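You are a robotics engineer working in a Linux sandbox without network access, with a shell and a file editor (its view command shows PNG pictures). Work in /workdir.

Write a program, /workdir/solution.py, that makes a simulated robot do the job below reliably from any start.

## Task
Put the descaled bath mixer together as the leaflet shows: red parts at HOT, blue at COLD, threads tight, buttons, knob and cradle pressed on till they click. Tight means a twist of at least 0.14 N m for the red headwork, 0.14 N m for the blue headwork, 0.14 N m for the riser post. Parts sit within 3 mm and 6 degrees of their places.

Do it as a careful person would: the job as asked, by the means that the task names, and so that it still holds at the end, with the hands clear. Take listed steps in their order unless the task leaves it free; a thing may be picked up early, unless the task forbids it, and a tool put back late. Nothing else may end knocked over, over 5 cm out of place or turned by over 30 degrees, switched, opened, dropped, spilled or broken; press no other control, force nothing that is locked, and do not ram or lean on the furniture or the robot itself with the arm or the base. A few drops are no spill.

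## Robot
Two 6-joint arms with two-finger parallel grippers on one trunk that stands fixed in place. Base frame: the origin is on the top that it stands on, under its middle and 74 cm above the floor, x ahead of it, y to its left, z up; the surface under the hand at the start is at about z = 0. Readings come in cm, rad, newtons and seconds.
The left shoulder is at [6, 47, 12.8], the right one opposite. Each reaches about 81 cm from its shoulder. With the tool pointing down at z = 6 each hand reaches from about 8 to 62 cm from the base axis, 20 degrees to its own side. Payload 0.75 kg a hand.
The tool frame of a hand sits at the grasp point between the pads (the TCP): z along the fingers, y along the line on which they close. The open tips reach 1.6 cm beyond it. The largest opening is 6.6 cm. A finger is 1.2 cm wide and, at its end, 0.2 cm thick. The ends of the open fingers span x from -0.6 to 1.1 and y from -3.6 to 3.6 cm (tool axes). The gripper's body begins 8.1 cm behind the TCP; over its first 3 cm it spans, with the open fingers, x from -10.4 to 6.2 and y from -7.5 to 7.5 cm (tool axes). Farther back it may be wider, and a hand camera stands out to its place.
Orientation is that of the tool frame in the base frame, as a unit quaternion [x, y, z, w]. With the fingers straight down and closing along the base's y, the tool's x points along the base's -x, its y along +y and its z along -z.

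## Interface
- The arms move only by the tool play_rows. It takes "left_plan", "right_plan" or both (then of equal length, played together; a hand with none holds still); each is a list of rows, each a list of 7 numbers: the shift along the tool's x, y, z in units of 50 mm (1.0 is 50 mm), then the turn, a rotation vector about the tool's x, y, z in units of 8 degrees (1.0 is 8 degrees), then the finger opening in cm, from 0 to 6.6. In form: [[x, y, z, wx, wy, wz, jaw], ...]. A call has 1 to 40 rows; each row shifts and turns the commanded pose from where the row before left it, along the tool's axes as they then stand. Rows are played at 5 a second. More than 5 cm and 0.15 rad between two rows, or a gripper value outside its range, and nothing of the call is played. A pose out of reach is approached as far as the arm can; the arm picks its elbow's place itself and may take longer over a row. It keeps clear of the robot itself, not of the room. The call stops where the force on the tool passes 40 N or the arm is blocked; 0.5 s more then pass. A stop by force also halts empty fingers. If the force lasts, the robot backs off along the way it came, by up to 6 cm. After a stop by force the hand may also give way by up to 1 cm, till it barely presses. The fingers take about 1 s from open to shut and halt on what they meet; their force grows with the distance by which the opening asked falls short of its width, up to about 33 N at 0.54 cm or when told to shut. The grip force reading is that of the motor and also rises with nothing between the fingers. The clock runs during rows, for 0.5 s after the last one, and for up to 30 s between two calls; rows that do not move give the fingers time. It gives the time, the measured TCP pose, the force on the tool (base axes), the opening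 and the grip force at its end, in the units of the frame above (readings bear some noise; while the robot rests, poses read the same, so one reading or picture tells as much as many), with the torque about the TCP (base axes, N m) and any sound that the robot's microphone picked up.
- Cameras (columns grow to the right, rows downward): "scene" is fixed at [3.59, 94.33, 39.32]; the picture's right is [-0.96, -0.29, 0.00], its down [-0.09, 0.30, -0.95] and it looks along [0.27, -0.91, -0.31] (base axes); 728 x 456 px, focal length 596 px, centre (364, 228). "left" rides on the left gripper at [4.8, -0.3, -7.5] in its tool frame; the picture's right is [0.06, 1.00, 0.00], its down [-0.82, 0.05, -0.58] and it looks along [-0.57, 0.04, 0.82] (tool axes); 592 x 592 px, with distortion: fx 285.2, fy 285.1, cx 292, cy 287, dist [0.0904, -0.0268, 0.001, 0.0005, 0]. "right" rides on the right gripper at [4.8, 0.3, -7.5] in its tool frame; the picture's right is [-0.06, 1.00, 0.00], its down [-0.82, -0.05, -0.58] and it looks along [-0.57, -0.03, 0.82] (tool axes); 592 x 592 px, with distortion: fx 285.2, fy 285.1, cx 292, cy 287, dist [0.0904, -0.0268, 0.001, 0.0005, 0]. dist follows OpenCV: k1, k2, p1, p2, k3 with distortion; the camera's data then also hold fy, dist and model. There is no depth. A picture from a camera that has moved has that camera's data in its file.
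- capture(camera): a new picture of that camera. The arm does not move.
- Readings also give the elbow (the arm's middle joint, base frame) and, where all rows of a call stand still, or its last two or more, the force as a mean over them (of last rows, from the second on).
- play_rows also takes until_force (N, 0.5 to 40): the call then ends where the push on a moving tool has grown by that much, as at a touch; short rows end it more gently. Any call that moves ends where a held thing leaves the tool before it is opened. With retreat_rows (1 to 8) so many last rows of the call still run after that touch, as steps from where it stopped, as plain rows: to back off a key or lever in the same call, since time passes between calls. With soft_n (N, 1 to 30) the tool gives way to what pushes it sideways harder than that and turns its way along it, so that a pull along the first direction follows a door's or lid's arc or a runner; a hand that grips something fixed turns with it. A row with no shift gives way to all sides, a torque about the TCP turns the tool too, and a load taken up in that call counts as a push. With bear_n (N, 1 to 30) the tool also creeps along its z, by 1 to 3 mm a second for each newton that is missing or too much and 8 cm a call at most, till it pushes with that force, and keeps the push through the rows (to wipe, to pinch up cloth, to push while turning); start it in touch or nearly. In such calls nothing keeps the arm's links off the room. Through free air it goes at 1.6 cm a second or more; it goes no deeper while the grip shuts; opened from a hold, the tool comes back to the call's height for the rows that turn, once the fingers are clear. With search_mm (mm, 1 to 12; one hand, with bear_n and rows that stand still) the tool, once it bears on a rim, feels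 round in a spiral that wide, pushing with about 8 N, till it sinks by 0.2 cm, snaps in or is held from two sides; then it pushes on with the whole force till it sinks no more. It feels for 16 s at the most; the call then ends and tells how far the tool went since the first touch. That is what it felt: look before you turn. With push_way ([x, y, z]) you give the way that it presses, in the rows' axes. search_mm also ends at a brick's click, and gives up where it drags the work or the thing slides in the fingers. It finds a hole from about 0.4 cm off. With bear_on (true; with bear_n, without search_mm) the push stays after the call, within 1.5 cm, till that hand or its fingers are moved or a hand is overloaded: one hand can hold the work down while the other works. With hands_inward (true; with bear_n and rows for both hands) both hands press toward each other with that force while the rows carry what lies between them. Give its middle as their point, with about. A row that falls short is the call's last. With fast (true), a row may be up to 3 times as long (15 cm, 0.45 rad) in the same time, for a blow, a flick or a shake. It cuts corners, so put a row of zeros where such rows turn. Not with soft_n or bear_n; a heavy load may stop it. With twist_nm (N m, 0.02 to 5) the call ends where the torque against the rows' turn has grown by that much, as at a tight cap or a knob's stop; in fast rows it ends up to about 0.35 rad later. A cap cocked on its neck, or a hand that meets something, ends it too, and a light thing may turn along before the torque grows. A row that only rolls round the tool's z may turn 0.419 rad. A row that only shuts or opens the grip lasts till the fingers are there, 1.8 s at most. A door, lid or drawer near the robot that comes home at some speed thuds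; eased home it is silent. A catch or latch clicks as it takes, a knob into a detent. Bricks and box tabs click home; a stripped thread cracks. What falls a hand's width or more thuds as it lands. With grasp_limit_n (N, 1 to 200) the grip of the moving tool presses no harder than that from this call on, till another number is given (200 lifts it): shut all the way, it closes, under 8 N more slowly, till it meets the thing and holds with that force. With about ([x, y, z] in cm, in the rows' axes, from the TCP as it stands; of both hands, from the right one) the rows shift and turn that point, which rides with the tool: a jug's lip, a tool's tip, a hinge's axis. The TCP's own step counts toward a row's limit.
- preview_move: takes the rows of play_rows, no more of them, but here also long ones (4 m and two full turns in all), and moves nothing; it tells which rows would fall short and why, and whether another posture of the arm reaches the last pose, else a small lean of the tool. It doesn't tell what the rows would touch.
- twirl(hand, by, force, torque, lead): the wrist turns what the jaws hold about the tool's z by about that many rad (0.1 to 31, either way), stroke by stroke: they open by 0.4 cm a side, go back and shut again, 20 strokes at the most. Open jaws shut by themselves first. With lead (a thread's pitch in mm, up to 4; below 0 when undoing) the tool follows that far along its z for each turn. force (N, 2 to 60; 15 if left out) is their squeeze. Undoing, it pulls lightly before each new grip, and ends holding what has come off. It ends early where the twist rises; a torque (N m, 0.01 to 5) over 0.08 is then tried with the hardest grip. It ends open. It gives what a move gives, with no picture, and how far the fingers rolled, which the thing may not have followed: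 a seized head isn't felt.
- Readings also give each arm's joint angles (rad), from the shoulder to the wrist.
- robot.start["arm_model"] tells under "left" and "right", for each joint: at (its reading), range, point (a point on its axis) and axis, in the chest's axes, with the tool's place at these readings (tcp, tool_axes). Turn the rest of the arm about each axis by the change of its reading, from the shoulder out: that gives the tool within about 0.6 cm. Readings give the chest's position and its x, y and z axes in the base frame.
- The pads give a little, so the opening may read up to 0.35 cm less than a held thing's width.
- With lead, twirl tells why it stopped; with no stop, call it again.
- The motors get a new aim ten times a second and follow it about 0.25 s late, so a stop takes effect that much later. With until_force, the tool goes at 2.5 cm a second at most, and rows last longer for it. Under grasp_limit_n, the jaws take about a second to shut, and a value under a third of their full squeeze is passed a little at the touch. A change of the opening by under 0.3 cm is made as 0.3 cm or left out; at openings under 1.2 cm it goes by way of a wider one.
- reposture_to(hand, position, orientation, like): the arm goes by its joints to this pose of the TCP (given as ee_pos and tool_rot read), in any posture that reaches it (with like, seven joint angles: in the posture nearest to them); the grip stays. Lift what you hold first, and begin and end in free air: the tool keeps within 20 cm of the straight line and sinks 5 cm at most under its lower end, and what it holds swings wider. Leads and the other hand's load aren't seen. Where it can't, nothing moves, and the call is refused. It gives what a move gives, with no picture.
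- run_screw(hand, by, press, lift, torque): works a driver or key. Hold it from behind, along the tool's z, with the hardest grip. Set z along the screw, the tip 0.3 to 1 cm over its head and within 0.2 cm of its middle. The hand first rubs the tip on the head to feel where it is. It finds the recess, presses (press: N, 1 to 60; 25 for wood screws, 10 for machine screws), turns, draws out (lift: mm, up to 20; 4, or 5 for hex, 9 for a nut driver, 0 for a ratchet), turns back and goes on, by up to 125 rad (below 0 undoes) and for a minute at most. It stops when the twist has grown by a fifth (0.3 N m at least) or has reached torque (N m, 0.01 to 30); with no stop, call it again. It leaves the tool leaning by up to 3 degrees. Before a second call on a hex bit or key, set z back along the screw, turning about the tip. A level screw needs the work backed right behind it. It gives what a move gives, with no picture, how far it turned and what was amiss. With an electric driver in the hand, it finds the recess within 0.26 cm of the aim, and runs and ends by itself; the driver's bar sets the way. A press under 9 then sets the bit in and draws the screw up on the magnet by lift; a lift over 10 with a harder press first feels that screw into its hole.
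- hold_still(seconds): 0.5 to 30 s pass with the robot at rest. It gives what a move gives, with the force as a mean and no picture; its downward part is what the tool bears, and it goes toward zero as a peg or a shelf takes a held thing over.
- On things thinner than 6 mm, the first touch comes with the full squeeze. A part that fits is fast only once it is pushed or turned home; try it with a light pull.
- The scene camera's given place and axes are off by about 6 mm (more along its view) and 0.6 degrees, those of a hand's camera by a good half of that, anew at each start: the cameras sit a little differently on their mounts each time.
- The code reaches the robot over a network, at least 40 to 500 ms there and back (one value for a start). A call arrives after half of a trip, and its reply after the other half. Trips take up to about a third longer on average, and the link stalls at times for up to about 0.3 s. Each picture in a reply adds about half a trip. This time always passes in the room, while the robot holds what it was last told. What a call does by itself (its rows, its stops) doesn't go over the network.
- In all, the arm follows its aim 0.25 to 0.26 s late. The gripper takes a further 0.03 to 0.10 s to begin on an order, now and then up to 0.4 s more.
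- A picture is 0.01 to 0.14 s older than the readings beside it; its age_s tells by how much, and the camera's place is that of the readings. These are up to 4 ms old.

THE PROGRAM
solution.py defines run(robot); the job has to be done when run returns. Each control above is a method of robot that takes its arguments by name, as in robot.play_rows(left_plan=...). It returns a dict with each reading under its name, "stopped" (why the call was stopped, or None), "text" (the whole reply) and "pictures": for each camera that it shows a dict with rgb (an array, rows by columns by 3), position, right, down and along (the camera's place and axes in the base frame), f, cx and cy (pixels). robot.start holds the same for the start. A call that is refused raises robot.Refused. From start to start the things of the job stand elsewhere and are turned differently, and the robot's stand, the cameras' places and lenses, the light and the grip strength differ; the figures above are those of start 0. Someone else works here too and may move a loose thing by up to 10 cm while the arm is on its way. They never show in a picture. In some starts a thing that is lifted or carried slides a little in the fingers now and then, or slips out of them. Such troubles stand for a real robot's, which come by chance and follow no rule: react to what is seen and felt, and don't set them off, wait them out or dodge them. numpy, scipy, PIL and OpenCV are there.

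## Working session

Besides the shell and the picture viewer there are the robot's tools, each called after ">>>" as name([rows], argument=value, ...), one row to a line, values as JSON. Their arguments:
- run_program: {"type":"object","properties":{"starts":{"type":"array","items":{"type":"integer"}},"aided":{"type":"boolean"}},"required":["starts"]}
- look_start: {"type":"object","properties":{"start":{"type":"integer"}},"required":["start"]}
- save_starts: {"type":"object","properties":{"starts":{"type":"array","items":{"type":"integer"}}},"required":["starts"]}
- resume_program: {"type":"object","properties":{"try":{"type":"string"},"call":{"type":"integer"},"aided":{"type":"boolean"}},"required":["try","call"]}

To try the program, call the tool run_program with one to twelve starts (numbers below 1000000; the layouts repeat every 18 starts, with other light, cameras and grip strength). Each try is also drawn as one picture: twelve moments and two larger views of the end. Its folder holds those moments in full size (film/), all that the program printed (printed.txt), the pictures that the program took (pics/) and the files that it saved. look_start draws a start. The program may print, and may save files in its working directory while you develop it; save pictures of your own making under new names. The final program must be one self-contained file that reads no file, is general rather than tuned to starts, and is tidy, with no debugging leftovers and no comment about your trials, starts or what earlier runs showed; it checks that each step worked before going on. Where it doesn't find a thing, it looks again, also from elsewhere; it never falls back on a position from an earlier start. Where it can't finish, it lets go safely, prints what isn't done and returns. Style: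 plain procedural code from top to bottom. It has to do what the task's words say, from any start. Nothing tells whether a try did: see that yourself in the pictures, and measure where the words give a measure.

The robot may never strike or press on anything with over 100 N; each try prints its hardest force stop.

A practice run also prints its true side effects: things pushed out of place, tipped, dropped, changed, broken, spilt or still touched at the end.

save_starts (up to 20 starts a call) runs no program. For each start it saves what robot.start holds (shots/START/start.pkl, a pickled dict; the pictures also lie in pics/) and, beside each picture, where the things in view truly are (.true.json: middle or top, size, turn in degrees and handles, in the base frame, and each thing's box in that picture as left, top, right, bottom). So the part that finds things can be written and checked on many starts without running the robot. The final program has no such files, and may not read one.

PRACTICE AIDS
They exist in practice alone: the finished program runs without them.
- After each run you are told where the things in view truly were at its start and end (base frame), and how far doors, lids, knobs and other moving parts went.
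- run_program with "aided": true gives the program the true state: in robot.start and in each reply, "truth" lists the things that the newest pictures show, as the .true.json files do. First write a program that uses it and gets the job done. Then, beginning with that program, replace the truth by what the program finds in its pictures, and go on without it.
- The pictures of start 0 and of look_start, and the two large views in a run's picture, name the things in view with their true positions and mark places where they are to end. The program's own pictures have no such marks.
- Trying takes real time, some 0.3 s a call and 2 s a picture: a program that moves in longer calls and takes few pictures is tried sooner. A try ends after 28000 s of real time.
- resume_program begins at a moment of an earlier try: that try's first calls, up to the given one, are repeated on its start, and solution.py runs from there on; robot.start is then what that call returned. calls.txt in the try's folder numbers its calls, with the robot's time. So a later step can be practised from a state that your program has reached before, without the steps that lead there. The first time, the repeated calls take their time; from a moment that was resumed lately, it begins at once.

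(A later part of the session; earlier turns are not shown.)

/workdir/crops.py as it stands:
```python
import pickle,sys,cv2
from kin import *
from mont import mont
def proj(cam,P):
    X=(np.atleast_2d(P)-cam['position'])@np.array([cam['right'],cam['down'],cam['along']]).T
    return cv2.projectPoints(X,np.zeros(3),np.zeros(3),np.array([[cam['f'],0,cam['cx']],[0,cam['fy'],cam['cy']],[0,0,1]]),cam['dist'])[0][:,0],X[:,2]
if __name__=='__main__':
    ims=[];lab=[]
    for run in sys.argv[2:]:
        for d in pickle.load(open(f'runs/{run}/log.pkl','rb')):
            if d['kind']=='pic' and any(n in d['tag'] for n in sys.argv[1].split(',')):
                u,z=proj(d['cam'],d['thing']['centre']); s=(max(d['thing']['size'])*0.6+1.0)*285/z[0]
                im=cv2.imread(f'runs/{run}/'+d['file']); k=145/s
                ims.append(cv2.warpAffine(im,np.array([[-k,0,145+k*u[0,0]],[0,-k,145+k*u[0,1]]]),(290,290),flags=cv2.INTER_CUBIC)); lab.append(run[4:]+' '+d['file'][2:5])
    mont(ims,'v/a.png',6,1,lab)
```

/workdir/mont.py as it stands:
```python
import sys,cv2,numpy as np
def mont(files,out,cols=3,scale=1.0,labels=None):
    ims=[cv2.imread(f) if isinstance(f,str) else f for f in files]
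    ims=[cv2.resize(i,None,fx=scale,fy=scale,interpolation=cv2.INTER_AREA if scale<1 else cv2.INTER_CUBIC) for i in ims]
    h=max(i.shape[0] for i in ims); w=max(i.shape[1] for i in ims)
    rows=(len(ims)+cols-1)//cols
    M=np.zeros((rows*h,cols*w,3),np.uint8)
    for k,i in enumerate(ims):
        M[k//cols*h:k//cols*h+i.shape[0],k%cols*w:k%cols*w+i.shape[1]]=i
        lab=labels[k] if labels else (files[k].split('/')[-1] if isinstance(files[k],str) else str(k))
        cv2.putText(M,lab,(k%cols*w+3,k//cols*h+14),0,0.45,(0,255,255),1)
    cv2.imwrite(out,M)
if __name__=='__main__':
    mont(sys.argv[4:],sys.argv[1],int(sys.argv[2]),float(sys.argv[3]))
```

>>> run_program(starts=[180,181,182,183,184,185,186,187,188,189,190,191], aided=false)

```text
start 180: the program ran to its end; ended at 1258 s after 644 calls; force stops 0; side effects: none; picture: runs/017_start180/film.png
truly, at the start (base frame, cm): bath mixer body middle [33.8, 4.1, 4.6], turned -94.0 degrees; washer jumper middle [31.7, 36.3, 2.3], turned -176.0 degrees; bell shroud middle [47.2, 42.4, 2.0], turned -56.0 degrees; washer jumper middle [36.9, 40.8, 2.3], turned -4.0 degrees; bell shroud middle [42.0, 20.8, 2.2], turned 9.0 degrees; diverter piston middle [31.2, 25.8, 2.4], turned -102.0 degrees; cross handle middle [23.8, -20.8, 1.8], turned -171.0 degrees; cross handle middle [21.1, -31.8, 1.8], turned -76.0 degrees; shower handset middle [39.0, -26.5, 3.4], turned -94.0 degrees; red headwork middle [25.4, 43.2, 1.1], turned 128.0 degrees; red index button middle [26.2, 30.5, 1.5], turned 33.0 degrees; blue headwork middle [47.1, 34.9, 2.1], turned -25.0 degrees; blue index button middle [22.2, 12.6, 0.7], turned -145.0 degrees; diverter knob middle [35.9, 24.3, 1.9], turned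 179.0 degrees; riser post middle [32.0, -19.4, 6.2], turned -94.0 degrees; handset cradle middle [31.2, -30.9, 3.1], turned -94.0 degrees
truly, at the end (base frame, cm): bath mixer body middle [33.0, 3.8, 4.6], turned -98.0 degrees; bell shroud middle [36.5, 12.3, 10.1], turned -145.0 degrees; bell shroud middle [34.1, -5.5, 10.1], turned 52.0 degrees; cross handle middle [34.1, -5.4, 12.6], turned 81.0 degrees; cross handle middle [36.5, 12.4, 12.6], turned -6.0 degrees; shower handset middle [35.5, 4.9, 19.8], turned -98.0 degrees; red index button middle [36.5, 12.4, 14.3], turned 27.0 degrees; blue index button middle [34.1, -5.4, 14.3], turned -148.0 degrees; diverter knob middle [29.8, 4.3, 9.3], turned 177.0 degrees; riser post middle [35.3, 3.5, 13.6], turned -52.0 degrees; handset cradle middle [35.3, 3.5, 20.0], turned -97.0 degrees; valve parts board middle [35.6, 32.1, 1.0], turned -94.0 degrees; shower parts board middle [31.4, -25.5, 2.2], turned -94.0 degrees; yellow t-shirt middle [53.5, -40.5, 3.1], its own corners (two of the hem, then the upper outer ends) [[50.2, -41.4, 0.9], [52.7, -42.3, 0.1], [58.7, -49.5, 0.1], [51.4, -30.4, 0.2]], the middle of its top edge [58.0, -39.1, 0.2], 22% lying open

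start 181: the program ran to its end; ended at 1593 s after 687 calls; force stops 0; side effects: none; picture: runs/017_start181/film.png
truly, at the start (base frame, cm): bath mixer body middle [31.0, 1.8, 4.6], turned -80.0 degrees; washer jumper middle [28.9, 33.8, 2.3], turned -1.0 degrees; bell shroud middle [37.3, 31.8, 2.1], turned -161.0 degrees; washer jumper middle [12.0, 27.8, 0.6], turned -87.0 degrees; bell shroud middle [36.5, 22.8, 2.4], turned -154.0 degrees; diverter piston middle [29.2, 30.3, 2.4], turned -96.0 degrees; cross handle middle [28.7, -21.3, 1.8], turned -79.0 degrees; cross handle middle [25.7, -32.5, 1.3], turned -37.0 degrees; shower handset middle [43.9, -26.0, 3.4], turned -79.0 degrees; red headwork middle [25.2, 26.5, 2.1], turned 141.0 degrees; red index button middle [19.1, 25.6, 1.5], turned -80.0 degrees; blue headwork middle [33.8, 37.5, 2.1], turned -72.0 degrees; blue index button middle [21.7, 21.7, 1.5], turned 103.0 degrees; diverter knob middle [25.5, 22.0, 1.9], turned -80.0 degrees; riser post middle [35.5, -22.5, 2.1], turned 122.0 degrees; handset cradle middle [37.5, -32.3, 3.1], turned -79.0 degrees
truly, at the end (base frame, cm): bath mixer body middle [31.0, 1.9, 4.6], turned -80.0 degrees; bell shroud middle [34.9, -6.7, 10.1], turned 130.0 degrees; bell shroud middle [31.7, 11.2, 10.1], turned -122.0 degrees; cross handle middle [34.9, -6.6, 12.6], turned 11.0 degrees; cross handle middle [31.7, 11.1, 12.6], turned 101.0 degrees; shower handset middle [33.0, 3.7, 19.8], turned -80.0 degrees; red index button middle [31.6, 11.1, 14.3], turned -63.0 degrees; blue index button middle [34.9, -6.6, 14.3], turned -64.0 degrees; diverter knob middle [27.7, 1.3, 9.3], turned -128.0 degrees; riser post middle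 [33.2, 2.3, 13.6], turned -125.0 degrees; handset cradle middle [33.2, 2.3, 20.0], turned 102.0 degrees; valve parts board middle [26.0, 29.4, 1.0], turned -80.0 degrees; shower parts board middle [35.9, -27.1, 2.2], turned -79.0 degrees; orange towel middle [48.4, 48.0, 2.5], its own corners [[47.3, 56.0, 0.5], [39.1, 44.4, 1.5], [58.2, 44.7, 0.3], [44.0, 53.4, 5.4]], 24% lying open

start 182: the program ran to its end; ended at 1311 s after 631 calls; force stops 0; side effects: none; picture: runs/017_start182/film.png
truly, at the start (base frame, cm): bath mixer body middle [27.8, -1.1, 4.6], turned 117.0 degrees; washer jumper middle [10.0, 22.6, 0.6], turned -71.0 degrees; bell shroud middle [20.6, 33.4, 2.4], turned -147.0 degrees; washer jumper middle [16.1, 25.6, 2.3], turned -76.0 degrees; bell shroud middle [23.4, 23.9, 2.4], turned 115.0 degrees; diverter piston middle [28.5, 35.2, 2.4], turned 140.0 degrees; cross handle middle [28.4, -25.8, 1.8], turned 162.0 degrees; cross handle middle [30.9, -39.4, 1.8], turned 155.0 degrees; shower handset middle [45.9, -29.8, 3.4], turned -76.0 degrees; red headwork middle [33.3, 33.6, 1.3], turned 40.0 degrees; red index button middle [13.7, 19.5, 1.1], turned -45.0 degrees; blue headwork middle [31.7, 25.5, 4.2], turned -76.0 degrees; blue index button middle [16.2, 14.4, 1.5], turned 90.0 degrees; diverter knob middle [24.1, 17.6, 1.9], turned -76.0 degrees; riser post middle [37.0, -25.3, 6.2], turned -76.0 degrees; handset cradle middle [39.9, -36.4, 3.1], turned -76.0 degrees
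truly, at the end (base frame, cm): bath mixer body middle [27.8, -1.1, 4.6], turned 117.0 degrees; bell shroud middle [21.6, 5.7, 10.1], turned -168.0 degrees; bell shroud middle [30.0, -10.3, 10.1], turned -161.0 degrees; diverter piston middle [25.8, -2.2, 8.8], turned 103.0 degrees; cross handle middle [21.6, 5.8, 12.6], turned -153.0 degrees; cross handle middle [29.9, -10.1, 12.6], turned -153.0 degrees; shower handset middle [26.5, -3.7, 19.8], turned 117.0 degrees; red index button middle [29.9, -10.2, 14.3], turned 57.0 degrees; blue index button middle [21.6, 5.8, 14.3], turned -128.0 degrees; diverter knob middle [30.7, 0.4, 9.3], turned -133.0 degrees; riser post middle [25.8, -2.2, 13.6], turned -32.0 degrees; handset cradle middle [25.8, -2.2, 20.0], turned 119.0 degrees; valve parts board middle [23.8, 25.2, 1.0], turned -75.0 degrees; orange towel middle [45.0, 45.3, 2.5], its own corners [[43.3, 53.2, 0.5], [36.0, 41.0, 1.5], [55.0, 42.7, 0.3], [40.2, 50.3, 5.4]], 24% lying open; shower parts board middle [38.3, -31.2, 2.2], turned -76.0 degrees

start 183: the program ran to its end; ended at 1553 s after 639 calls; force stops 0; side effects: none; picture: runs/017_start183/film.png
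truly, at the start (base frame, cm): bath mixer body middle [35.4, 1.7, 4.6], turned 105.0 degrees; washer jumper middle [12.2, 32.2, 1.7], turned 80.0 degrees; bell shroud middle [24.4, 35.1, 2.4], turned -75.0 degrees; washer jumper middle [28.1, 39.8, 2.3], turned 44.0 degrees; bell shroud middle [26.2, 28.3, 2.4], turned -75.0 degrees; diverter piston middle [32.4, 25.6, 2.4], turned -109.0 degrees; cross handle middle [32.5, -22.5, 1.8], turned -79.0 degrees; cross handle middle [34.1, -30.8, 1.8], turned -79.0 degrees; shower handset middle [47.7, -27.2, 3.4], turned -79.0 degrees; red headwork middle [17.9, 34.8, 2.1], turned -54.0 degrees; red index button middle [16.0, 25.7, 1.5], turned 135.0 degrees; blue headwork middle [33.1, 33.7, 1.8], turned -36.0 degrees; blue index button middle [20.2, 3.0, 0.7], turned -40.0 degrees; diverter knob middle [25.4, 22.2, 1.9], turned -75.0 degrees; riser post middle [39.1, -22.2, 6.2], turned -79.0 degrees; handset cradle middle [41.3, -33.5, 3.1], turned -79.0 degrees
truly, at the end (base frame, cm): bath mixer body middle [35.4, 1.7, 4.6], turned 105.0 degrees; bell shroud middle [30.8, 9.8, 10.1], turned -99.0 degrees; bell shroud middle [35.6, -7.6, 10.1], turned 171.0 degrees; cross handle middle [30.9, 9.8, 12.6], turned -74.0 degrees; cross handle middle [35.6, -7.6, 12.6], turned 14.0 degrees; shower handset middle [33.6, -0.2, 19.8], turned 105.0 degrees; red index button middle [35.5, -7.6, 14.3], turned -23.0 degrees; blue index button middle [30.9, 9.8, 14.3], turned -29.0 degrees; diverter knob middle [38.6, 2.6, 9.3], turned -121.0 degrees; riser post middle [33.2, 1.1, 13.6], turned 88.0 degrees; handset cradle middle [33.2, 1.1, 20.0], turned -76.0 degrees; valve parts board middle [25.3, 29.6, 1.0], turned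 -75.0 degrees; orange towel middle [46.1, 50.0, 2.5], its own corners [[44.3, 57.9, 0.5], [37.1, 45.7, 1.5], [56.1, 47.5, 0.3], [41.3, 55.0, 5.4]], 24% lying open; shower parts board middle [39.8, -28.2, 2.2], turned -79.0 degrees

start 184: the program ran to its end; ended at 1384 s after 717 calls; force stops 0; side effects: none; picture: runs/017_start184/film.png
truly, at the start (base frame, cm): bath mixer body middle [33.4, 2.5, 4.6], turned -76.0 degrees; washer jumper middle [16.0, 35.3, 2.3], turned 5.0 degrees; bell shroud middle [27.6, 35.7, 2.4], turned 133.0 degrees; washer jumper middle [16.3, 31.8, 2.3], turned 141.0 degrees; bell shroud middle [27.6, 28.3, 2.4], turned -76.0 degrees; diverter piston middle [32.3, 23.6, 2.4], turned -76.0 degrees; cross handle middle [30.8, -16.9, 1.8], turned 0.0 degrees; cross handle middle [36.0, -35.3, 1.8], turned 21.0 degrees; shower handset middle [48.2, -25.3, 3.4], turned -76.0 degrees; red headwork middle [34.8, 34.6, 2.1], turned -8.0 degrees; red index button middle [16.2, 24.3, 1.1], turned -92.0 degrees; blue headwork middle [35.6, 26.0, 2.1], turned -171.0 degrees; blue index button middle [17.5, 19.8, 1.1], turned 12.0 degrees; diverter knob middle [26.6, 22.2, 1.9], turned -76.0 degrees; riser post middle [39.3, -20.8, 6.2], turned -76.0 degrees; handset cradle middle [42.1, -31.9, 3.1], turned -76.0 degrees
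truly, at the end (base frame, cm): bath mixer body middle [33.1, 3.0, 4.6], turned -75.0 degrees; bell shroud middle [33.2, 12.3, 10.1], turned 119.0 degrees; bell shroud middle [37.7, -5.2, 10.1], turned -12.0 degrees; cross handle middle [37.6, -5.2, 12.6], turned 15.0 degrees; cross handle middle [33.2, 12.3, 12.6], turned -165.0 degrees; shower handset middle [35.1, 4.9, 19.8], turned -75.0 degrees; red index button middle [33.1, 12.3, 14.3], turned 24.0 degrees; blue index button middle [37.7, -5.1, 14.3], turned -137.0 degrees; diverter knob middle [30.0, 2.2, 9.3], turned -118.0 degrees; riser post middle [35.4, 3.6, 13.6], turned -71.0 degrees; handset cradle middle [35.4, 3.6, 20.0], turned -76.0 degrees; valve parts board middle [26.6, 29.6, 1.0], turned -76.0 degrees; orange towel middle [47.7, 49.8, 2.5], its own corners [[46.1, 57.6, 0.5], [38.7, 45.6, 1.5], [57.7, 47.1, 0.3], [43.0, 54.8, 5.4]], 24% lying open; shower parts board middle [40.8, -26.6, 2.2], turned -76.0 degrees

start 185: the program ran to its end; ended at 1216 s after 622 calls; force stops 0; side effects: none; picture: runs/017_start185/film.png
truly, at the start (base frame, cm): bath mixer body middle [33.0, 1.3, 4.6], turned -95.0 degrees; washer jumper middle [26.0, 37.6, 2.3], turned -26.0 degrees; bell shroud middle [34.9, 39.0, 2.4], turned -179.0 degrees; washer jumper middle [34.3, 33.3, 2.3], turned -47.0 degrees; bell shroud middle [35.7, 27.6, 2.4], turned -95.0 degrees; diverter piston middle [41.2, 19.9, 2.4], turned 96.0 degrees; cross handle middle [24.7, -21.1, 1.8], turned -95.0 degrees; cross handle middle [18.2, -33.5, 1.1], turned -65.0 degrees; shower handset middle [38.0, -29.8, 3.4], turned -95.0 degrees; red headwork middle [40.8, 37.3, 2.1], turned -23.0 degrees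; red index button middle [22.8, 22.0, 0.7], turned 101.0 degrees; blue headwork middle [26.0, 31.3, 2.1], turned -142.0 degrees; blue index button middle [22.5, 12.7, 0.7], turned 72.0 degrees; diverter knob middle [32.9, 22.1, 1.9], turned -95.0 degrees; riser post middle [33.1, -16.2, 2.6], turned -41.0 degrees; handset cradle middle [30.2, -34.1, 3.1], turned -95.0 degrees
truly, at the end (base frame, cm): bath mixer body middle [32.9, 1.3, 4.6], turned -95.0 degrees; bell shroud middle [34.5, -7.7, 10.1], turned -144.0 degrees; bell shroud middle [36.0, 10.2, 10.1], turned -113.0 degrees; cross handle middle [36.0, 10.1, 12.6], turned -4.0 degrees; cross handle middle [34.5, -7.8, 12.6], turned -5.0 degrees; shower handset middle [35.3, 2.7, 19.8], turned -95.0 degrees; red index button middle [36.0, 10.1, 14.3], turned 61.0 degrees; blue index button middle [34.5, -7.8, 14.3], turned 51.0 degrees; diverter knob middle [29.7, 1.6, 9.3], turned -124.0 degrees; riser post middle [35.2, 1.1, 13.6], turned -154.0 degrees; handset cradle middle [35.2, 1.1, 20.0], turned -94.0 degrees; shower parts board middle [30.4, -28.7, 2.2], turned -95.0 degrees; valve parts board middle [35.3, 29.2, 1.0], turned -95.0 degrees; yellow t-shirt middle [52.0, -43.6, 3.1], its own corners (two of the hem, then the upper outer ends) [[48.8, -44.4, 0.9], [51.3, -45.3, 0.1], [57.2, -52.6, 0.1], [50.1, -33.4, 0.2]], the middle of its top edge [56.5, -42.2, 0.2], 22% lying open

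start 186: the program ran to its end; ended at 1223 s after 607 calls; force stops 0; side effects: none; picture: runs/017_start186/film.png
truly, at the start (base frame, cm): bath mixer body middle [24.8, 1.1, 4.6], turned -165.0 degrees; washer jumper middle [22.4, 39.4, 0.6], turned 8.0 degrees; bell shroud middle [31.3, 28.8, 2.4], turned -156.0 degrees; washer jumper middle [25.4, 31.5, 2.3], turned 158.0 degrees; bell shroud middle [18.2, 28.6, 2.1], turned 39.0 degrees; diverter piston middle [38.3, 25.9, 2.4], turned -162.0 degrees; cross handle middle [24.1, -24.5, 1.8], turned 0.0 degrees; cross handle middle [21.4, -34.0, 1.8], turned 100.0 degrees; shower handset middle [37.6, -32.9, 3.4], turned -90.0 degrees; red headwork middle [37.4, 31.7, 4.2], turned -90.0 degrees; red index button middle [23.1, 22.2, 1.5], turned 134.0 degrees; blue headwork middle [38.2, 18.9, 2.1], turned 53.0 degrees; blue index button middle [17.9, 16.8, 1.0], turned 88.0 degrees; diverter knob middle [28.1, 19.0, 1.9], turned -90.0 degrees; riser post middle [30.0, -26.4, 6.2], turned -90.0 degrees; handset cradle middle [30.1, -37.9, 3.1], turned -90.0 degrees
truly, at the end (base frame, cm): bath mixer body middle [24.7, 1.4, 4.6], turned -165.0 degrees; bell shroud middle [34.1, 1.5, 10.1], turned -143.0 degrees; bell shroud middle [16.6, -3.1, 10.1], turned 69.0 degrees; cross handle middle [16.6, -3.2, 12.6], turned -77.0 degrees; cross handle middle [34.0, 1.5, 12.6], turned 15.0 degrees; shower handset middle [26.7, -0.5, 19.8], turned -165.0 degrees; red index button middle [34.0, 1.5, 14.3], turned 171.0 degrees; blue index button middle [16.6, -3.2, 14.3], turned 116.0 degrees; diverter knob middle [23.8, 4.6, 9.3], turned -120.0 degrees; riser post middle [25.3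, -0.8, 13.6], turned -64.0 degrees; handset cradle middle [25.3, -0.8, 20.0], turned -165.0 degrees; shower parts board middle [29.8, -32.4, 2.2], turned -90.0 degrees; valve parts board middle [29.9, 26.2, 1.0], turned -90.0 degrees; yellow t-shirt middle [52.4, -44.9, 3.1], its own corners (two of the hem, then the upper outer ends) [[49.3, -46.1, 0.9], [51.8, -46.7, 0.1], [58.3, -53.5, 0.1], [49.7, -34.9, 0.2]], the middle of its top edge [56.8, -43.3, 0.2], 22% lying open; orange towel middle [55.3, 40.6, 2.5], its own corners [[55.6, 48.6, 0.5], [45.5, 38.7, 1.5], [64.3, 35.5, 0.3], [51.9, 46.6, 5.4]], 24% lying open

start 187: the program ran to its end; ended at 1621 s after 680 calls; force stops 0; side effects: none; picture: runs/017_start187/film.png
truly, at the start (base frame, cm): bath mixer body middle [35.9, -2.9, 4.6], turned -82.0 degrees; washer jumper middle [33.0, 28.4, 2.3], turned -173.0 degrees; bell shroud middle [36.9, 36.8, 2.1], turned 97.0 degrees; washer jumper middle [21.6, 26.1, 2.3], turned -149.0 degrees; bell shroud middle [38.4, 30.1, 2.4], turned 131.0 degrees; diverter piston middle [18.2, 32.6, 0.8], turned 100.0 degrees; cross handle middle [34.0, -20.7, 1.4], turned -84.0 degrees; cross handle middle [33.2, -35.3, 1.8], turned -87.0 degrees; shower handset middle [47.2, -33.6, 3.4], turned -87.0 degrees; red headwork middle [41.3, 19.9, 2.1], turned 120.0 degrees; red index button middle [25.1, 21.4, 1.5], turned -82.0 degrees; blue headwork middle [25.8, 32.3, 2.1], turned 98.0 degrees; blue index button middle [21.5, 8.7, 0.7], turned -112.0 degrees; diverter knob middle [32.1, 19.7, 1.9], turned 26.0 degrees; riser post middle [30.2, -29.7, 1.8], turned -167.0 degrees; handset cradle middle [39.9, -38.9, 3.1], turned -87.0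 degrees
truly, at the end (base frame, cm): bath mixer body middle [35.6, -2.6, 4.6], turned -82.0 degrees; bell shroud middle [39.3, -11.2, 10.1], turned -175.0 degrees; bell shroud middle [36.7, 6.7, 10.1], turned 112.0 degrees; diverter piston middle [37.9, -2.3, 8.8], turned 71.0 degrees; cross handle middle [39.2, -11.1, 12.6], turned -171.0 degrees; cross handle middle [36.6, 6.6, 12.6], turned -83.0 degrees; shower handset middle [37.8, -1.0, 19.8], turned -82.0 degrees; red index button middle [36.6, 6.7, 14.3], turned -81.0 degrees; blue headwork middle [39.2, -11.1, 11.1], turned 159.0 degrees; blue index button middle [39.2, -11.1, 14.3], turned -145.0 degrees; diverter knob middle [32.4, -3.0, 9.3], turned 3.0 degrees; riser post middle [37.9, -2.2, 13.6], turned 161.0 degrees; handset cradle middle [37.9, -2.2, 20.0], turned -81.0 degrees; shower parts board middle [39.4, -33.4, 2.2], turned -87.0 degrees; valve parts board middle [32.2, 24.9, 1.0], turned -82.0 degrees; orange towel middle [55.4, 42.5, 2.5], its own corners [[54.6, 50.6, 0.5], [45.9, 39.4, 1.5], [65.0, 38.8, 0.3], [51.2, 48.1, 5.4]], 24% lying open

start 188: the program ran to its end; ended at 1315 s after 666 calls; force stops 0; side effects: none; picture: runs/017_start188/film.png
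truly, at the start (base frame, cm): bath mixer body middle [27.7, 4.2, 4.6], turned -16.0 degrees; washer jumper middle [40.4, 42.4, 2.3], turned -74.0 degrees; bell shroud middle [26.9, 45.2, 2.0], turned -53.0 degrees; washer jumper middle [36.4, 36.5, 2.3], turned -147.0 degrees; bell shroud middle [34.0, 31.9, 2.4], turned -93.0 degrees; diverter piston middle [39.9, 28.8, 2.4], turned 132.0 degrees; cross handle middle [22.7, -15.3, 1.8], turned -100.0 degrees; cross handle middle [21.2, -23.6, 1.8], turned -100.0 degrees; shower handset middle [35.1, -25.2, 3.4], turned -100.0 degrees; red headwork middle [45.2, 39.9, 2.1], turned 33.0 degrees; red index button middle [27.4, 29.9, 1.5], turned -73.0 degrees; blue headwork middle [22.3, 35.3, 2.1], turned 175.0 degrees; blue index button middle [20.6, 27.3, 0.7], turned -73.0 degrees; diverter knob middle [31.2, 26.4, 1.9], turned -93.0 degrees; riser post middle [28.9, -17.4, 6.2], turned -100.0 degrees; handset cradle middle [26.8, -28.8, 3.1], turned -100.0 degrees
truly, at the end (base frame, cm): bath mixer body middle [27.7, 4.6, 4.6], turned -15.0 degrees; bell shroud middle [37.0, 4.5, 10.1], turned 128.0 degrees; bell shroud middle [19.6, 9.0, 10.1], turned -138.0 degrees; cross handle middle [19.6, 9.2, 12.6], turned 75.0 degrees; cross handle middle [37.0, 4.5, 12.6], turned -15.0 degrees; shower handset middle [26.8, 7.2, 19.8], turned -16.0 degrees; red index button middle [19.6, 9.1, 14.3], turned -103.0 degrees; diverter knob middle [26.9, 1.4, 9.3], turned 5.0 degrees; riser post middle [28.3, 6.9, 13.6], turned -106.0 degrees; handset cradle middle [28.3, 6.9, 20.0], turned -15.0 degrees; valve parts board middle [33.5, 33.5, 1.0], turned -93.0 degrees; shower parts board middle [27.6, -23.4, 2.2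], turned -101.0 degrees; yellow t-shirt middle [51.8, -38.9, 3.1], its own corners (two of the hem, then the upper outer ends) [[48.5, -39.8, 0.9], [51.1, -40.6, 0.1], [57.1, -47.8, 0.1], [49.7, -28.8, 0.2]], the middle of its top edge [56.3, -37.5, 0.2], 22% lying open; orange towel middle [59.6, 46.3, 2.4], its own corners [[60.5, 54.4, 0.6], [49.8, 45.0, 1.5], [68.4, 40.7, 0.3], [56.7, 52.6, 5.3]], 24% lying open; oak tray middle [25.6, 45.0, -20.3], turned -93.0 degrees

start 189: the program ran to its end; ended at 1488 s after 687 calls; force stops 0; side effects: none; picture: runs/017_start189/film.png
truly, at the start (base frame, cm): bath mixer body middle [30.3, 2.1, 4.6], turned -85.0 degrees; washer jumper middle [36.3, 31.6, 2.3], turned -98.0 degrees; bell shroud middle [17.4, 37.1, 2.4], turned -29.0 degrees; washer jumper middle [23.3, 37.1, 2.3], turned -65.0 degrees; bell shroud middle [25.8, 21.9, 2.4], turned -87.0 degrees; diverter piston middle [29.1, 30.0, 2.4], turned -69.0 degrees; cross handle middle [24.2, -21.5, 1.8], turned 13.0 degrees; cross handle middle [25.2, -30.1, 1.8], turned 2.0 degrees; shower handset middle [40.5, -27.7, 3.4], turned -85.0 degrees; red headwork middle [37.8, 37.6, 2.1], turned -18.0 degrees; red index button middle [20.5, 26.8, 1.5], turned -85.0 degrees; blue headwork middle [37.0, 24.2, 2.1], turned -166.0 degrees; blue index button middle [20.2, 21.7, 1.5], turned -31.0 degrees; diverter knob middle [31.8, 17.5, 1.0], turned -167.0 degrees; riser post middle [33.0, -16.6, 1.7], turned -33.0 degrees; handset cradle middle [33.5, -33.3, 3.1], turned -85.0 degrees
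truly, at the end (base frame, cm): bath mixer body middle [30.3, 2.1, 4.6], turned -85.0 degrees; bell shroud middle [33.6, -6.7, 10.1], turned 172.0 degrees; bell shroud middle [31.8, 11.3, 10.1], turned -121.0 degrees; cross handle middle [31.8, 11.3, 12.6], turned 97.0 degrees; cross handle middle [33.5, -6.7, 12.6], turned 5.0 degrees; shower handset middle [32.5, 3.7, 19.8], turned -84.0 degrees; red index button middle [31.8, 11.3, 14.3], turned -79.0 degrees; blue index button middle [33.5, -6.6, 14.3], turned 133.0 degrees; diverter knob middle [27.1, 1.8, 9.3], turned -33.0 degrees; riser post middle [32.6, 2.3, 13.6], turned -163.0 degrees; handset cradle middle [32.6, 2.3, 20.0], turned -85.0 degrees; valve parts board middle [27.7, 29.9, 1.0], turned -85.0 degrees; shower parts board middle [32.9, -27.8, 2.2], turned -85.0 degrees; orange towel middle [51.7, 46.5, 2.5], its own corners [[51.3, 54.6, 0.5], [42.2, 43.8, 1.5], [61.2, 42.3, 0.3], [47.8, 52.3, 5.4]], 24% lying open; yellow t-shirt middle [56.7, -38.9, 3.1], its own corners (two of the hem, then the upper outer ends) [[53.6, -40.3, 0.9], [56.2, -40.7, 0.1], [63.3, -46.9, 0.1], [53.1, -29.2, 0.2]], the middle of its top edge [60.9, -36.8, 0.2], 22% lying open

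start 190: the program ran to its end; ended at 1506 s after 744 calls; force stops 0; side effects: none; picture: runs/017_start190/film.png
truly, at the start (base frame, cm): bath mixer body middle [30.8, 3.5, 4.6], turned -76.0 degrees; washer jumper middle [21.7, 27.7, 2.3], turned -9.0 degrees; bell shroud middle [23.1, 36.1, 2.4], turned -76.0 degrees; bell shroud middle [28.6, 43.4, 2.1], turned 4.0 degrees; diverter piston middle [29.8, 28.8, 2.4], turned 166.0 degrees; cross handle middle [29.8, -20.1, 1.8], turned -83.0 degrees; cross handle middle [29.1, -32.1, 1.8], turned -114.0 degrees; shower handset middle [44.6, -25.9, 3.4], turned -83.0 degrees; red headwork middle [33.0, 33.1, 2.1], turned -58.0 degrees; red index button middle [17.2, 26.4, 1.5], turned -76.0 degrees; blue headwork middle [34.0, 25.0, 2.1], turned -63.0 degrees; blue index button middle [19.4, 19.5, 1.5], turned 21.0 degrees; diverter knob middle [28.9, 22.9, 1.9], turned 122.0 degrees; riser post middle [36.4, -20.3, 6.2], turned -83.0 degrees; handset cradle middle [37.8, -31.7, 3.1], turned -83.0 degrees; bath mixer leaflet middle [54.1, 2.7, 13.3], turned -75.0 degrees
truly, at the end (base frame, cm): bath mixer body middle [30.8, 3.6, 4.6], turned -75.0 degrees; bell shroud middle [30.7, 12.9, 10.1], turned -113.0 degrees; bell shroud middle [35.3, -4.6, 10.1], turned -160.0 degrees; cross handle middle [35.3, -4.6, 12.6], turned -75.0 degrees; cross handle middle [30.8, 12.9, 12.6], turned 15.0 degrees; shower handset middle [32.7, 5.7, 19.8], turned -75.0 degrees; blue index button middle [35.3, -4.5, 14.3], turned -99.0 degrees; diverter knob middle [27.6, 2.8, 9.3], turned 2.0 degrees; riser post middle [33.1, 4.2, 13.6], turned -62.0 degrees; handset cradle middle [33.1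, 4.2, 20.0], turned -76.0 degrees; valve parts board middle [23.9, 30.7, 1.0], turned -76.0 degrees; orange towel middle [44.9, 50.9, 2.5], its own corners [[43.2, 58.8, 0.5], [35.9, 46.6, 1.5], [54.9, 48.3, 0.3], [40.1, 55.9, 5.4]], 24% lying open; shower parts board middle [36.9, -26.3, 2.2], turned -84.0 degrees

start 191: the program ran to its end; ended at 1308 s after 626 calls; force stops 0; side effects: none; picture: runs/017_start191/film.png
truly, at the start (base frame, cm): bath mixer body middle [25.8, 0.8, 4.6], turned -90.0 degrees; washer jumper middle [30.4, 36.8, 2.3], turned 128.0 degrees; bell shroud middle [24.2, 40.5, 2.0], turned 26.0 degrees; washer jumper middle [29.1, 29.9, 2.3], turned 139.0 degrees; bell shroud middle [41.3, 31.9, 2.4], turned 98.0 degrees; diverter piston middle [35.3, 20.6, 2.4], turned -121.0 degrees; cross handle middle [20.7, -24.5, 1.8], turned -91.0 degrees; cross handle middle [17.7, -33.6, 1.8], turned 127.0 degrees; shower handset middle [35.6, -29.9, 3.4], turned -96.0 degrees; red headwork middle [35.8, 39.5, 2.1], turned 127.0 degrees; red index button middle [24.9, 28.8, 1.5], turned 110.0 degrees; blue headwork middle [40.3, 21.3, 2.1], turned -140.0 degrees; blue index button middle [23.8, 19.2, 1.1], turned 121.0 degrees; diverter knob middle [32.0, 22.2, 1.9], turned -96.0 degrees; riser post middle [29.2, -23.3, 2.1], turned 95.0 degrees; handset cradle middle [27.6, -34.0, 3.1], turned -96.0 degrees
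truly, at the end (base frame, cm): bath mixer body middle [25.8, 0.8, 4.6], turned -90.0 degrees; bell shroud middle [28.0, -8.2, 10.1], turned 145.0 degrees; bell shroud middle [28.0, 9.8, 10.1], turned 40.0 degrees; cross handle middle [28.1, -8.2, 12.6], turned 179.0 degrees; cross handle middle [28.0, 9.7, 12.6], turned -89.0 degrees; shower handset middle [28.1, 2.2, 19.8], turned -90.0 degrees; red index button middle [28.1, 9.8, 14.3], turned 95.0 degrees; blue index button middle [28.1, -8.2, 14.3], turned 106.0 degrees; diverter knob middle [22.5, 0.8, 9.3], turned -142.0 degrees; riser post middle [28.1, 0.8, 13.6], turned 164.0 degrees; handset cradle middle [28.1, 0.8, 20.0], turned -89.0 degrees; shower parts board middle [27.8, -28.6, 2.2], turned -97.0 degrees; valve parts board middle [34.6, 29.2, 1.0], turned -96.0 degrees; yellow t-shirt middle [49.2, -44.1, 3.1], its own corners (two of the hem, then the upper outer ends) [[45.9, -44.8, 0.9], [48.4, -45.8, 0.1], [54.0, -53.3, 0.1], [47.6, -33.8, 0.2]], the middle of its top edge [53.7, -42.9, 0.2], 22% lying open
```

```bash
cd /workdir; for r in runs/017_*; do echo "$r: $(cat $r/printed.txt | head -5)"; done; ls runs/017_start188 runs/017_start188/film; ls runs/017_start188/pics | tail -8; head -5 runs/017_start188/calls.txt | cut -c1-600; grep -n "def boot" -A14 lib.py boot.py | head -60
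```

```text
runs/017_start180: 
runs/017_start181: 
runs/017_start182: 
runs/017_start183: 
runs/017_start184: 
runs/017_start185: 
runs/017_start186: 
runs/017_start187: 
runs/017_start188: 
runs/017_start189: 
runs/017_start190: 
runs/017_start191: 
runs/017_start188:
calls.txt
film
film.png
pics
printed.txt
solution.py

runs/017_start188/film:
00_0s.png
01_41s.png
02_68s.png
03_144s.png
04_227s.png
05_325s.png
06_404s.png
07_563s.png
08_783s.png
09_1025s.png
10_1141s.png
11_1315s.png
712_left.json
712_left.png
714_left.json
714_left.png
716_left.json
716_left.png
718_left.json
718_left.png
1 4.8 s play_rows
2 7.2 s play_rows
3 7.3 s capture
4 11.0 s play_rows
5 11.1 s capture
lib.py:47:def boot(run):
lib.py-48-    R=records(run); st=with_rgb(run,R[0][3]); read_arm_model(st)
lib.py-49-    for h in HANDS: ARM[h].pop('mount_seen',None); ARM[h].pop('q',None); read_camera(h,st)
lib.py-50-    return R
lib.py-51-def load_views(run,tags=None):
lib.py-52-    R={r[0]:r for r in boot(run)}; V=[]
lib.py-53-    for n,kind,k in stashes(run):
lib.py-54-        if kind=='view' and (tags is None or k['tag'] in tags):
lib.py-55-            h=k['hand']; ARM[h]['play']=k['play']; v=make_view(h,with_rgb(run,R[n][3])['pictures'][h],k['jaw'])
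lib.py-56-            v.update(tag=k['tag'],n=n,name=run[4:]+' %d'%n,meta=k); V.append(v)
lib.py-57-    return V
lib.py-58-def bgr(v): return v['rgb'][:,:,::-1].copy()
lib.py-59-import json
lib.py-60-def truth(s):
lib.py-61-    out=[]
```

View /workdir/runs/017_start188/film.png

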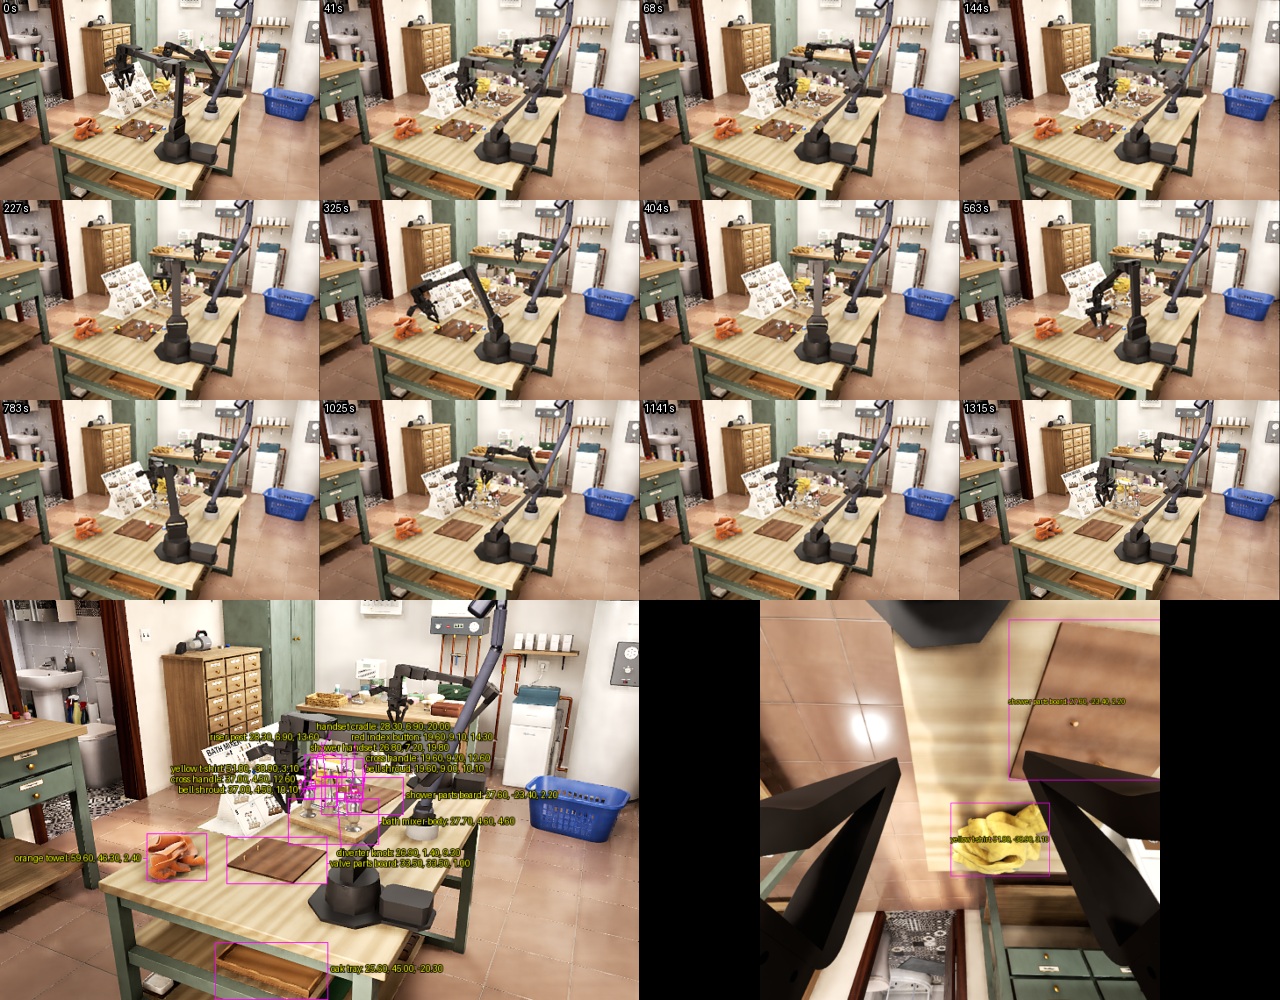

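```bash
cd /workdir; cat mont.py; python3 mont.py v/a.png 4 0.62 $(for s in 188 190; do ls runs/017_start$s/pics/*.png | tail -4; done); ls runs/017_start188/pics | wc -l
```

```text
import sys,cv2,numpy as np
def mont(files,out,cols=3,scale=1.0,labels=None):
    ims=[cv2.imread(f) if isinstance(f,str) else f for f in files]
    ims=[cv2.resize(i,None,fx=scale,fy=scale,interpolation=cv2.INTER_AREA if scale<1 else cv2.INTER_CUBIC) for i in ims]
    h=max(i.shape[0] for i in ims); w=max(i.shape[1] for i in ims)
    rows=(len(ims)+cols-1)//cols
    M=np.zeros((rows*h,cols*w,3),np.uint8)
    for k,i in enumerate(ims):
        M[k//cols*h:k//cols*h+i.shape[0],k%cols*w:k%cols*w+i.shape[1]]=i
        lab=labels[k] if labels else (files[k].split('/')[-1] if isinstance(files[k],str) else str(k))
        cv2.putText(M,lab,(k%cols*w+3,k//cols*h+14),0,0.45,(0,255,255),1)
    cv2.imwrite(out,M)
if __name__=='__main__':
    mont(sys.argv[4:],sys.argv[1],int(sys.argv[2]),float(sys.argv[3]))
322
```

View /workdir/v/a.png

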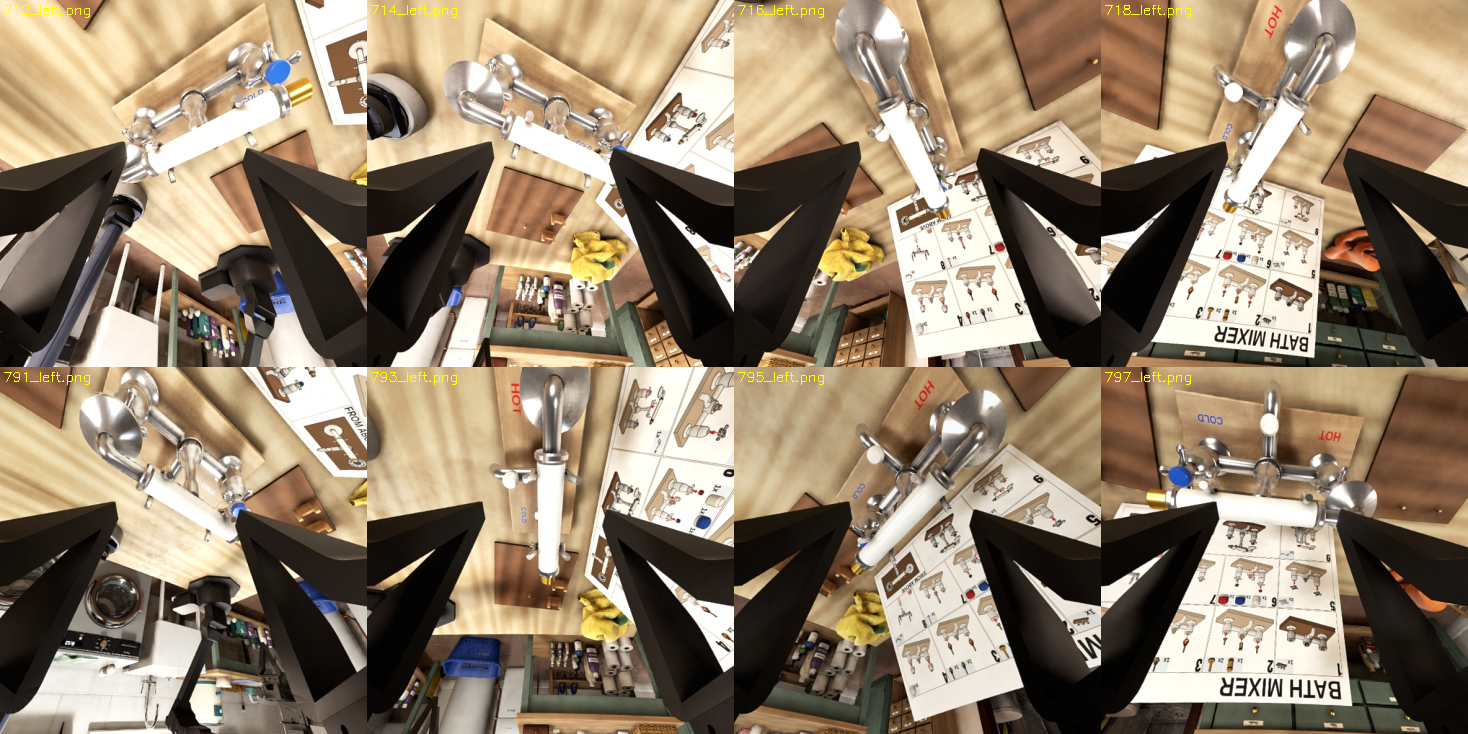

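```bash
cd /workdir; python3 mont.py v/a.png 4 0.62 $(ls runs/017_start190/pics/*.png | tail -22 | head -16 | awk 'NR%2==0')
```

```text
(no output)
```

View /workdir/v/a.png

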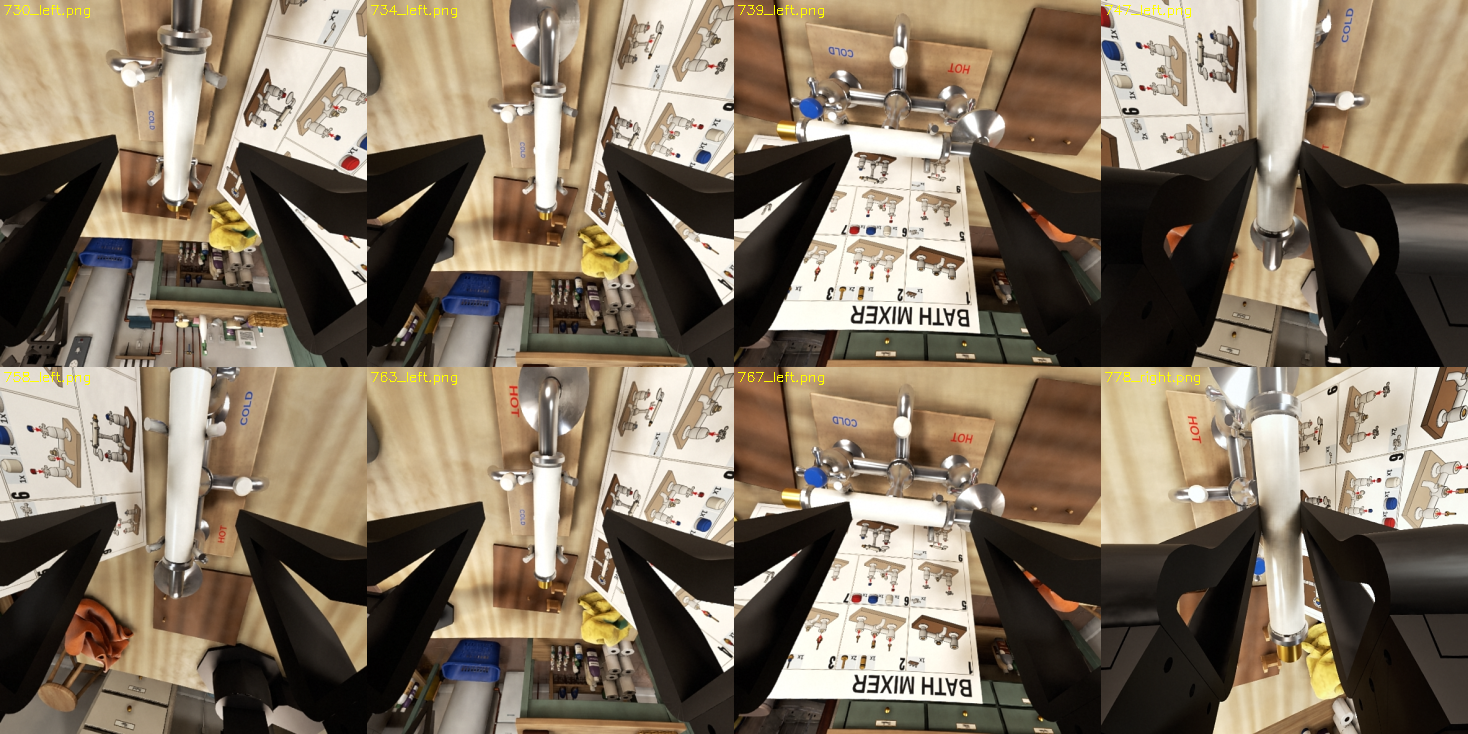

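```bash
cd /workdir; python3 mont.py v/a.png 4 0.62 $(ls runs/017_start190/pics/*.png | tail -33 | head -9 | tail -8); python3 - <<'EOF'
import numpy as np
# end truth of run 017: mixer yaw, riser xy, handset xy
D={180:(-98,(35.3,3.5),(35.5,4.9)),181:(-80,(33.2,2.3),(33.0,3.7)),182:(117,(25.8,-2.2),(26.5,-3.7)),183:(105,(33.2,1.1),(33.6,-0.2)),184:(-75,(35.4,3.6),(35.1,4.9)),185:(-95,(35.2,1.1),(35.3,2.7)),186:(-165,(25.3,-.8),(26.7,-.5)),187:(-82,(37.9,-2.2),(37.8,-1.0)),188:(-15,(28.3,6.9),(26.8,7.2)),189:(-85,(32.6,2.3),(32.5,3.7)),190:(-75,(33.1,4.2),(32.7,5.7)),191:(-90,(28.1,.8),(28.1,2.2))}
for k,(a,c,h) in D.items():
    a=np.radians(a); d=np.subtract(h,c); print(k,np.round([d@[np.cos(a),np.sin(a)],d@[-np.sin(a),np.cos(a)]],2))
EOF
```

```text
180 [-1.41  0.  ]
181 [-1.41  0.05]
182 [-1.65  0.06]
183 [-1.36 -0.05]
184 [-1.33  0.05]
185 [-1.6  -0.04]
186 [-1.43  0.07]
187 [-1.2   0.07]
188 [-1.53 -0.1 ]
189 [-1.4   0.02]
190 [-1.55  0.  ]
191 [-1.4  0. ]
```

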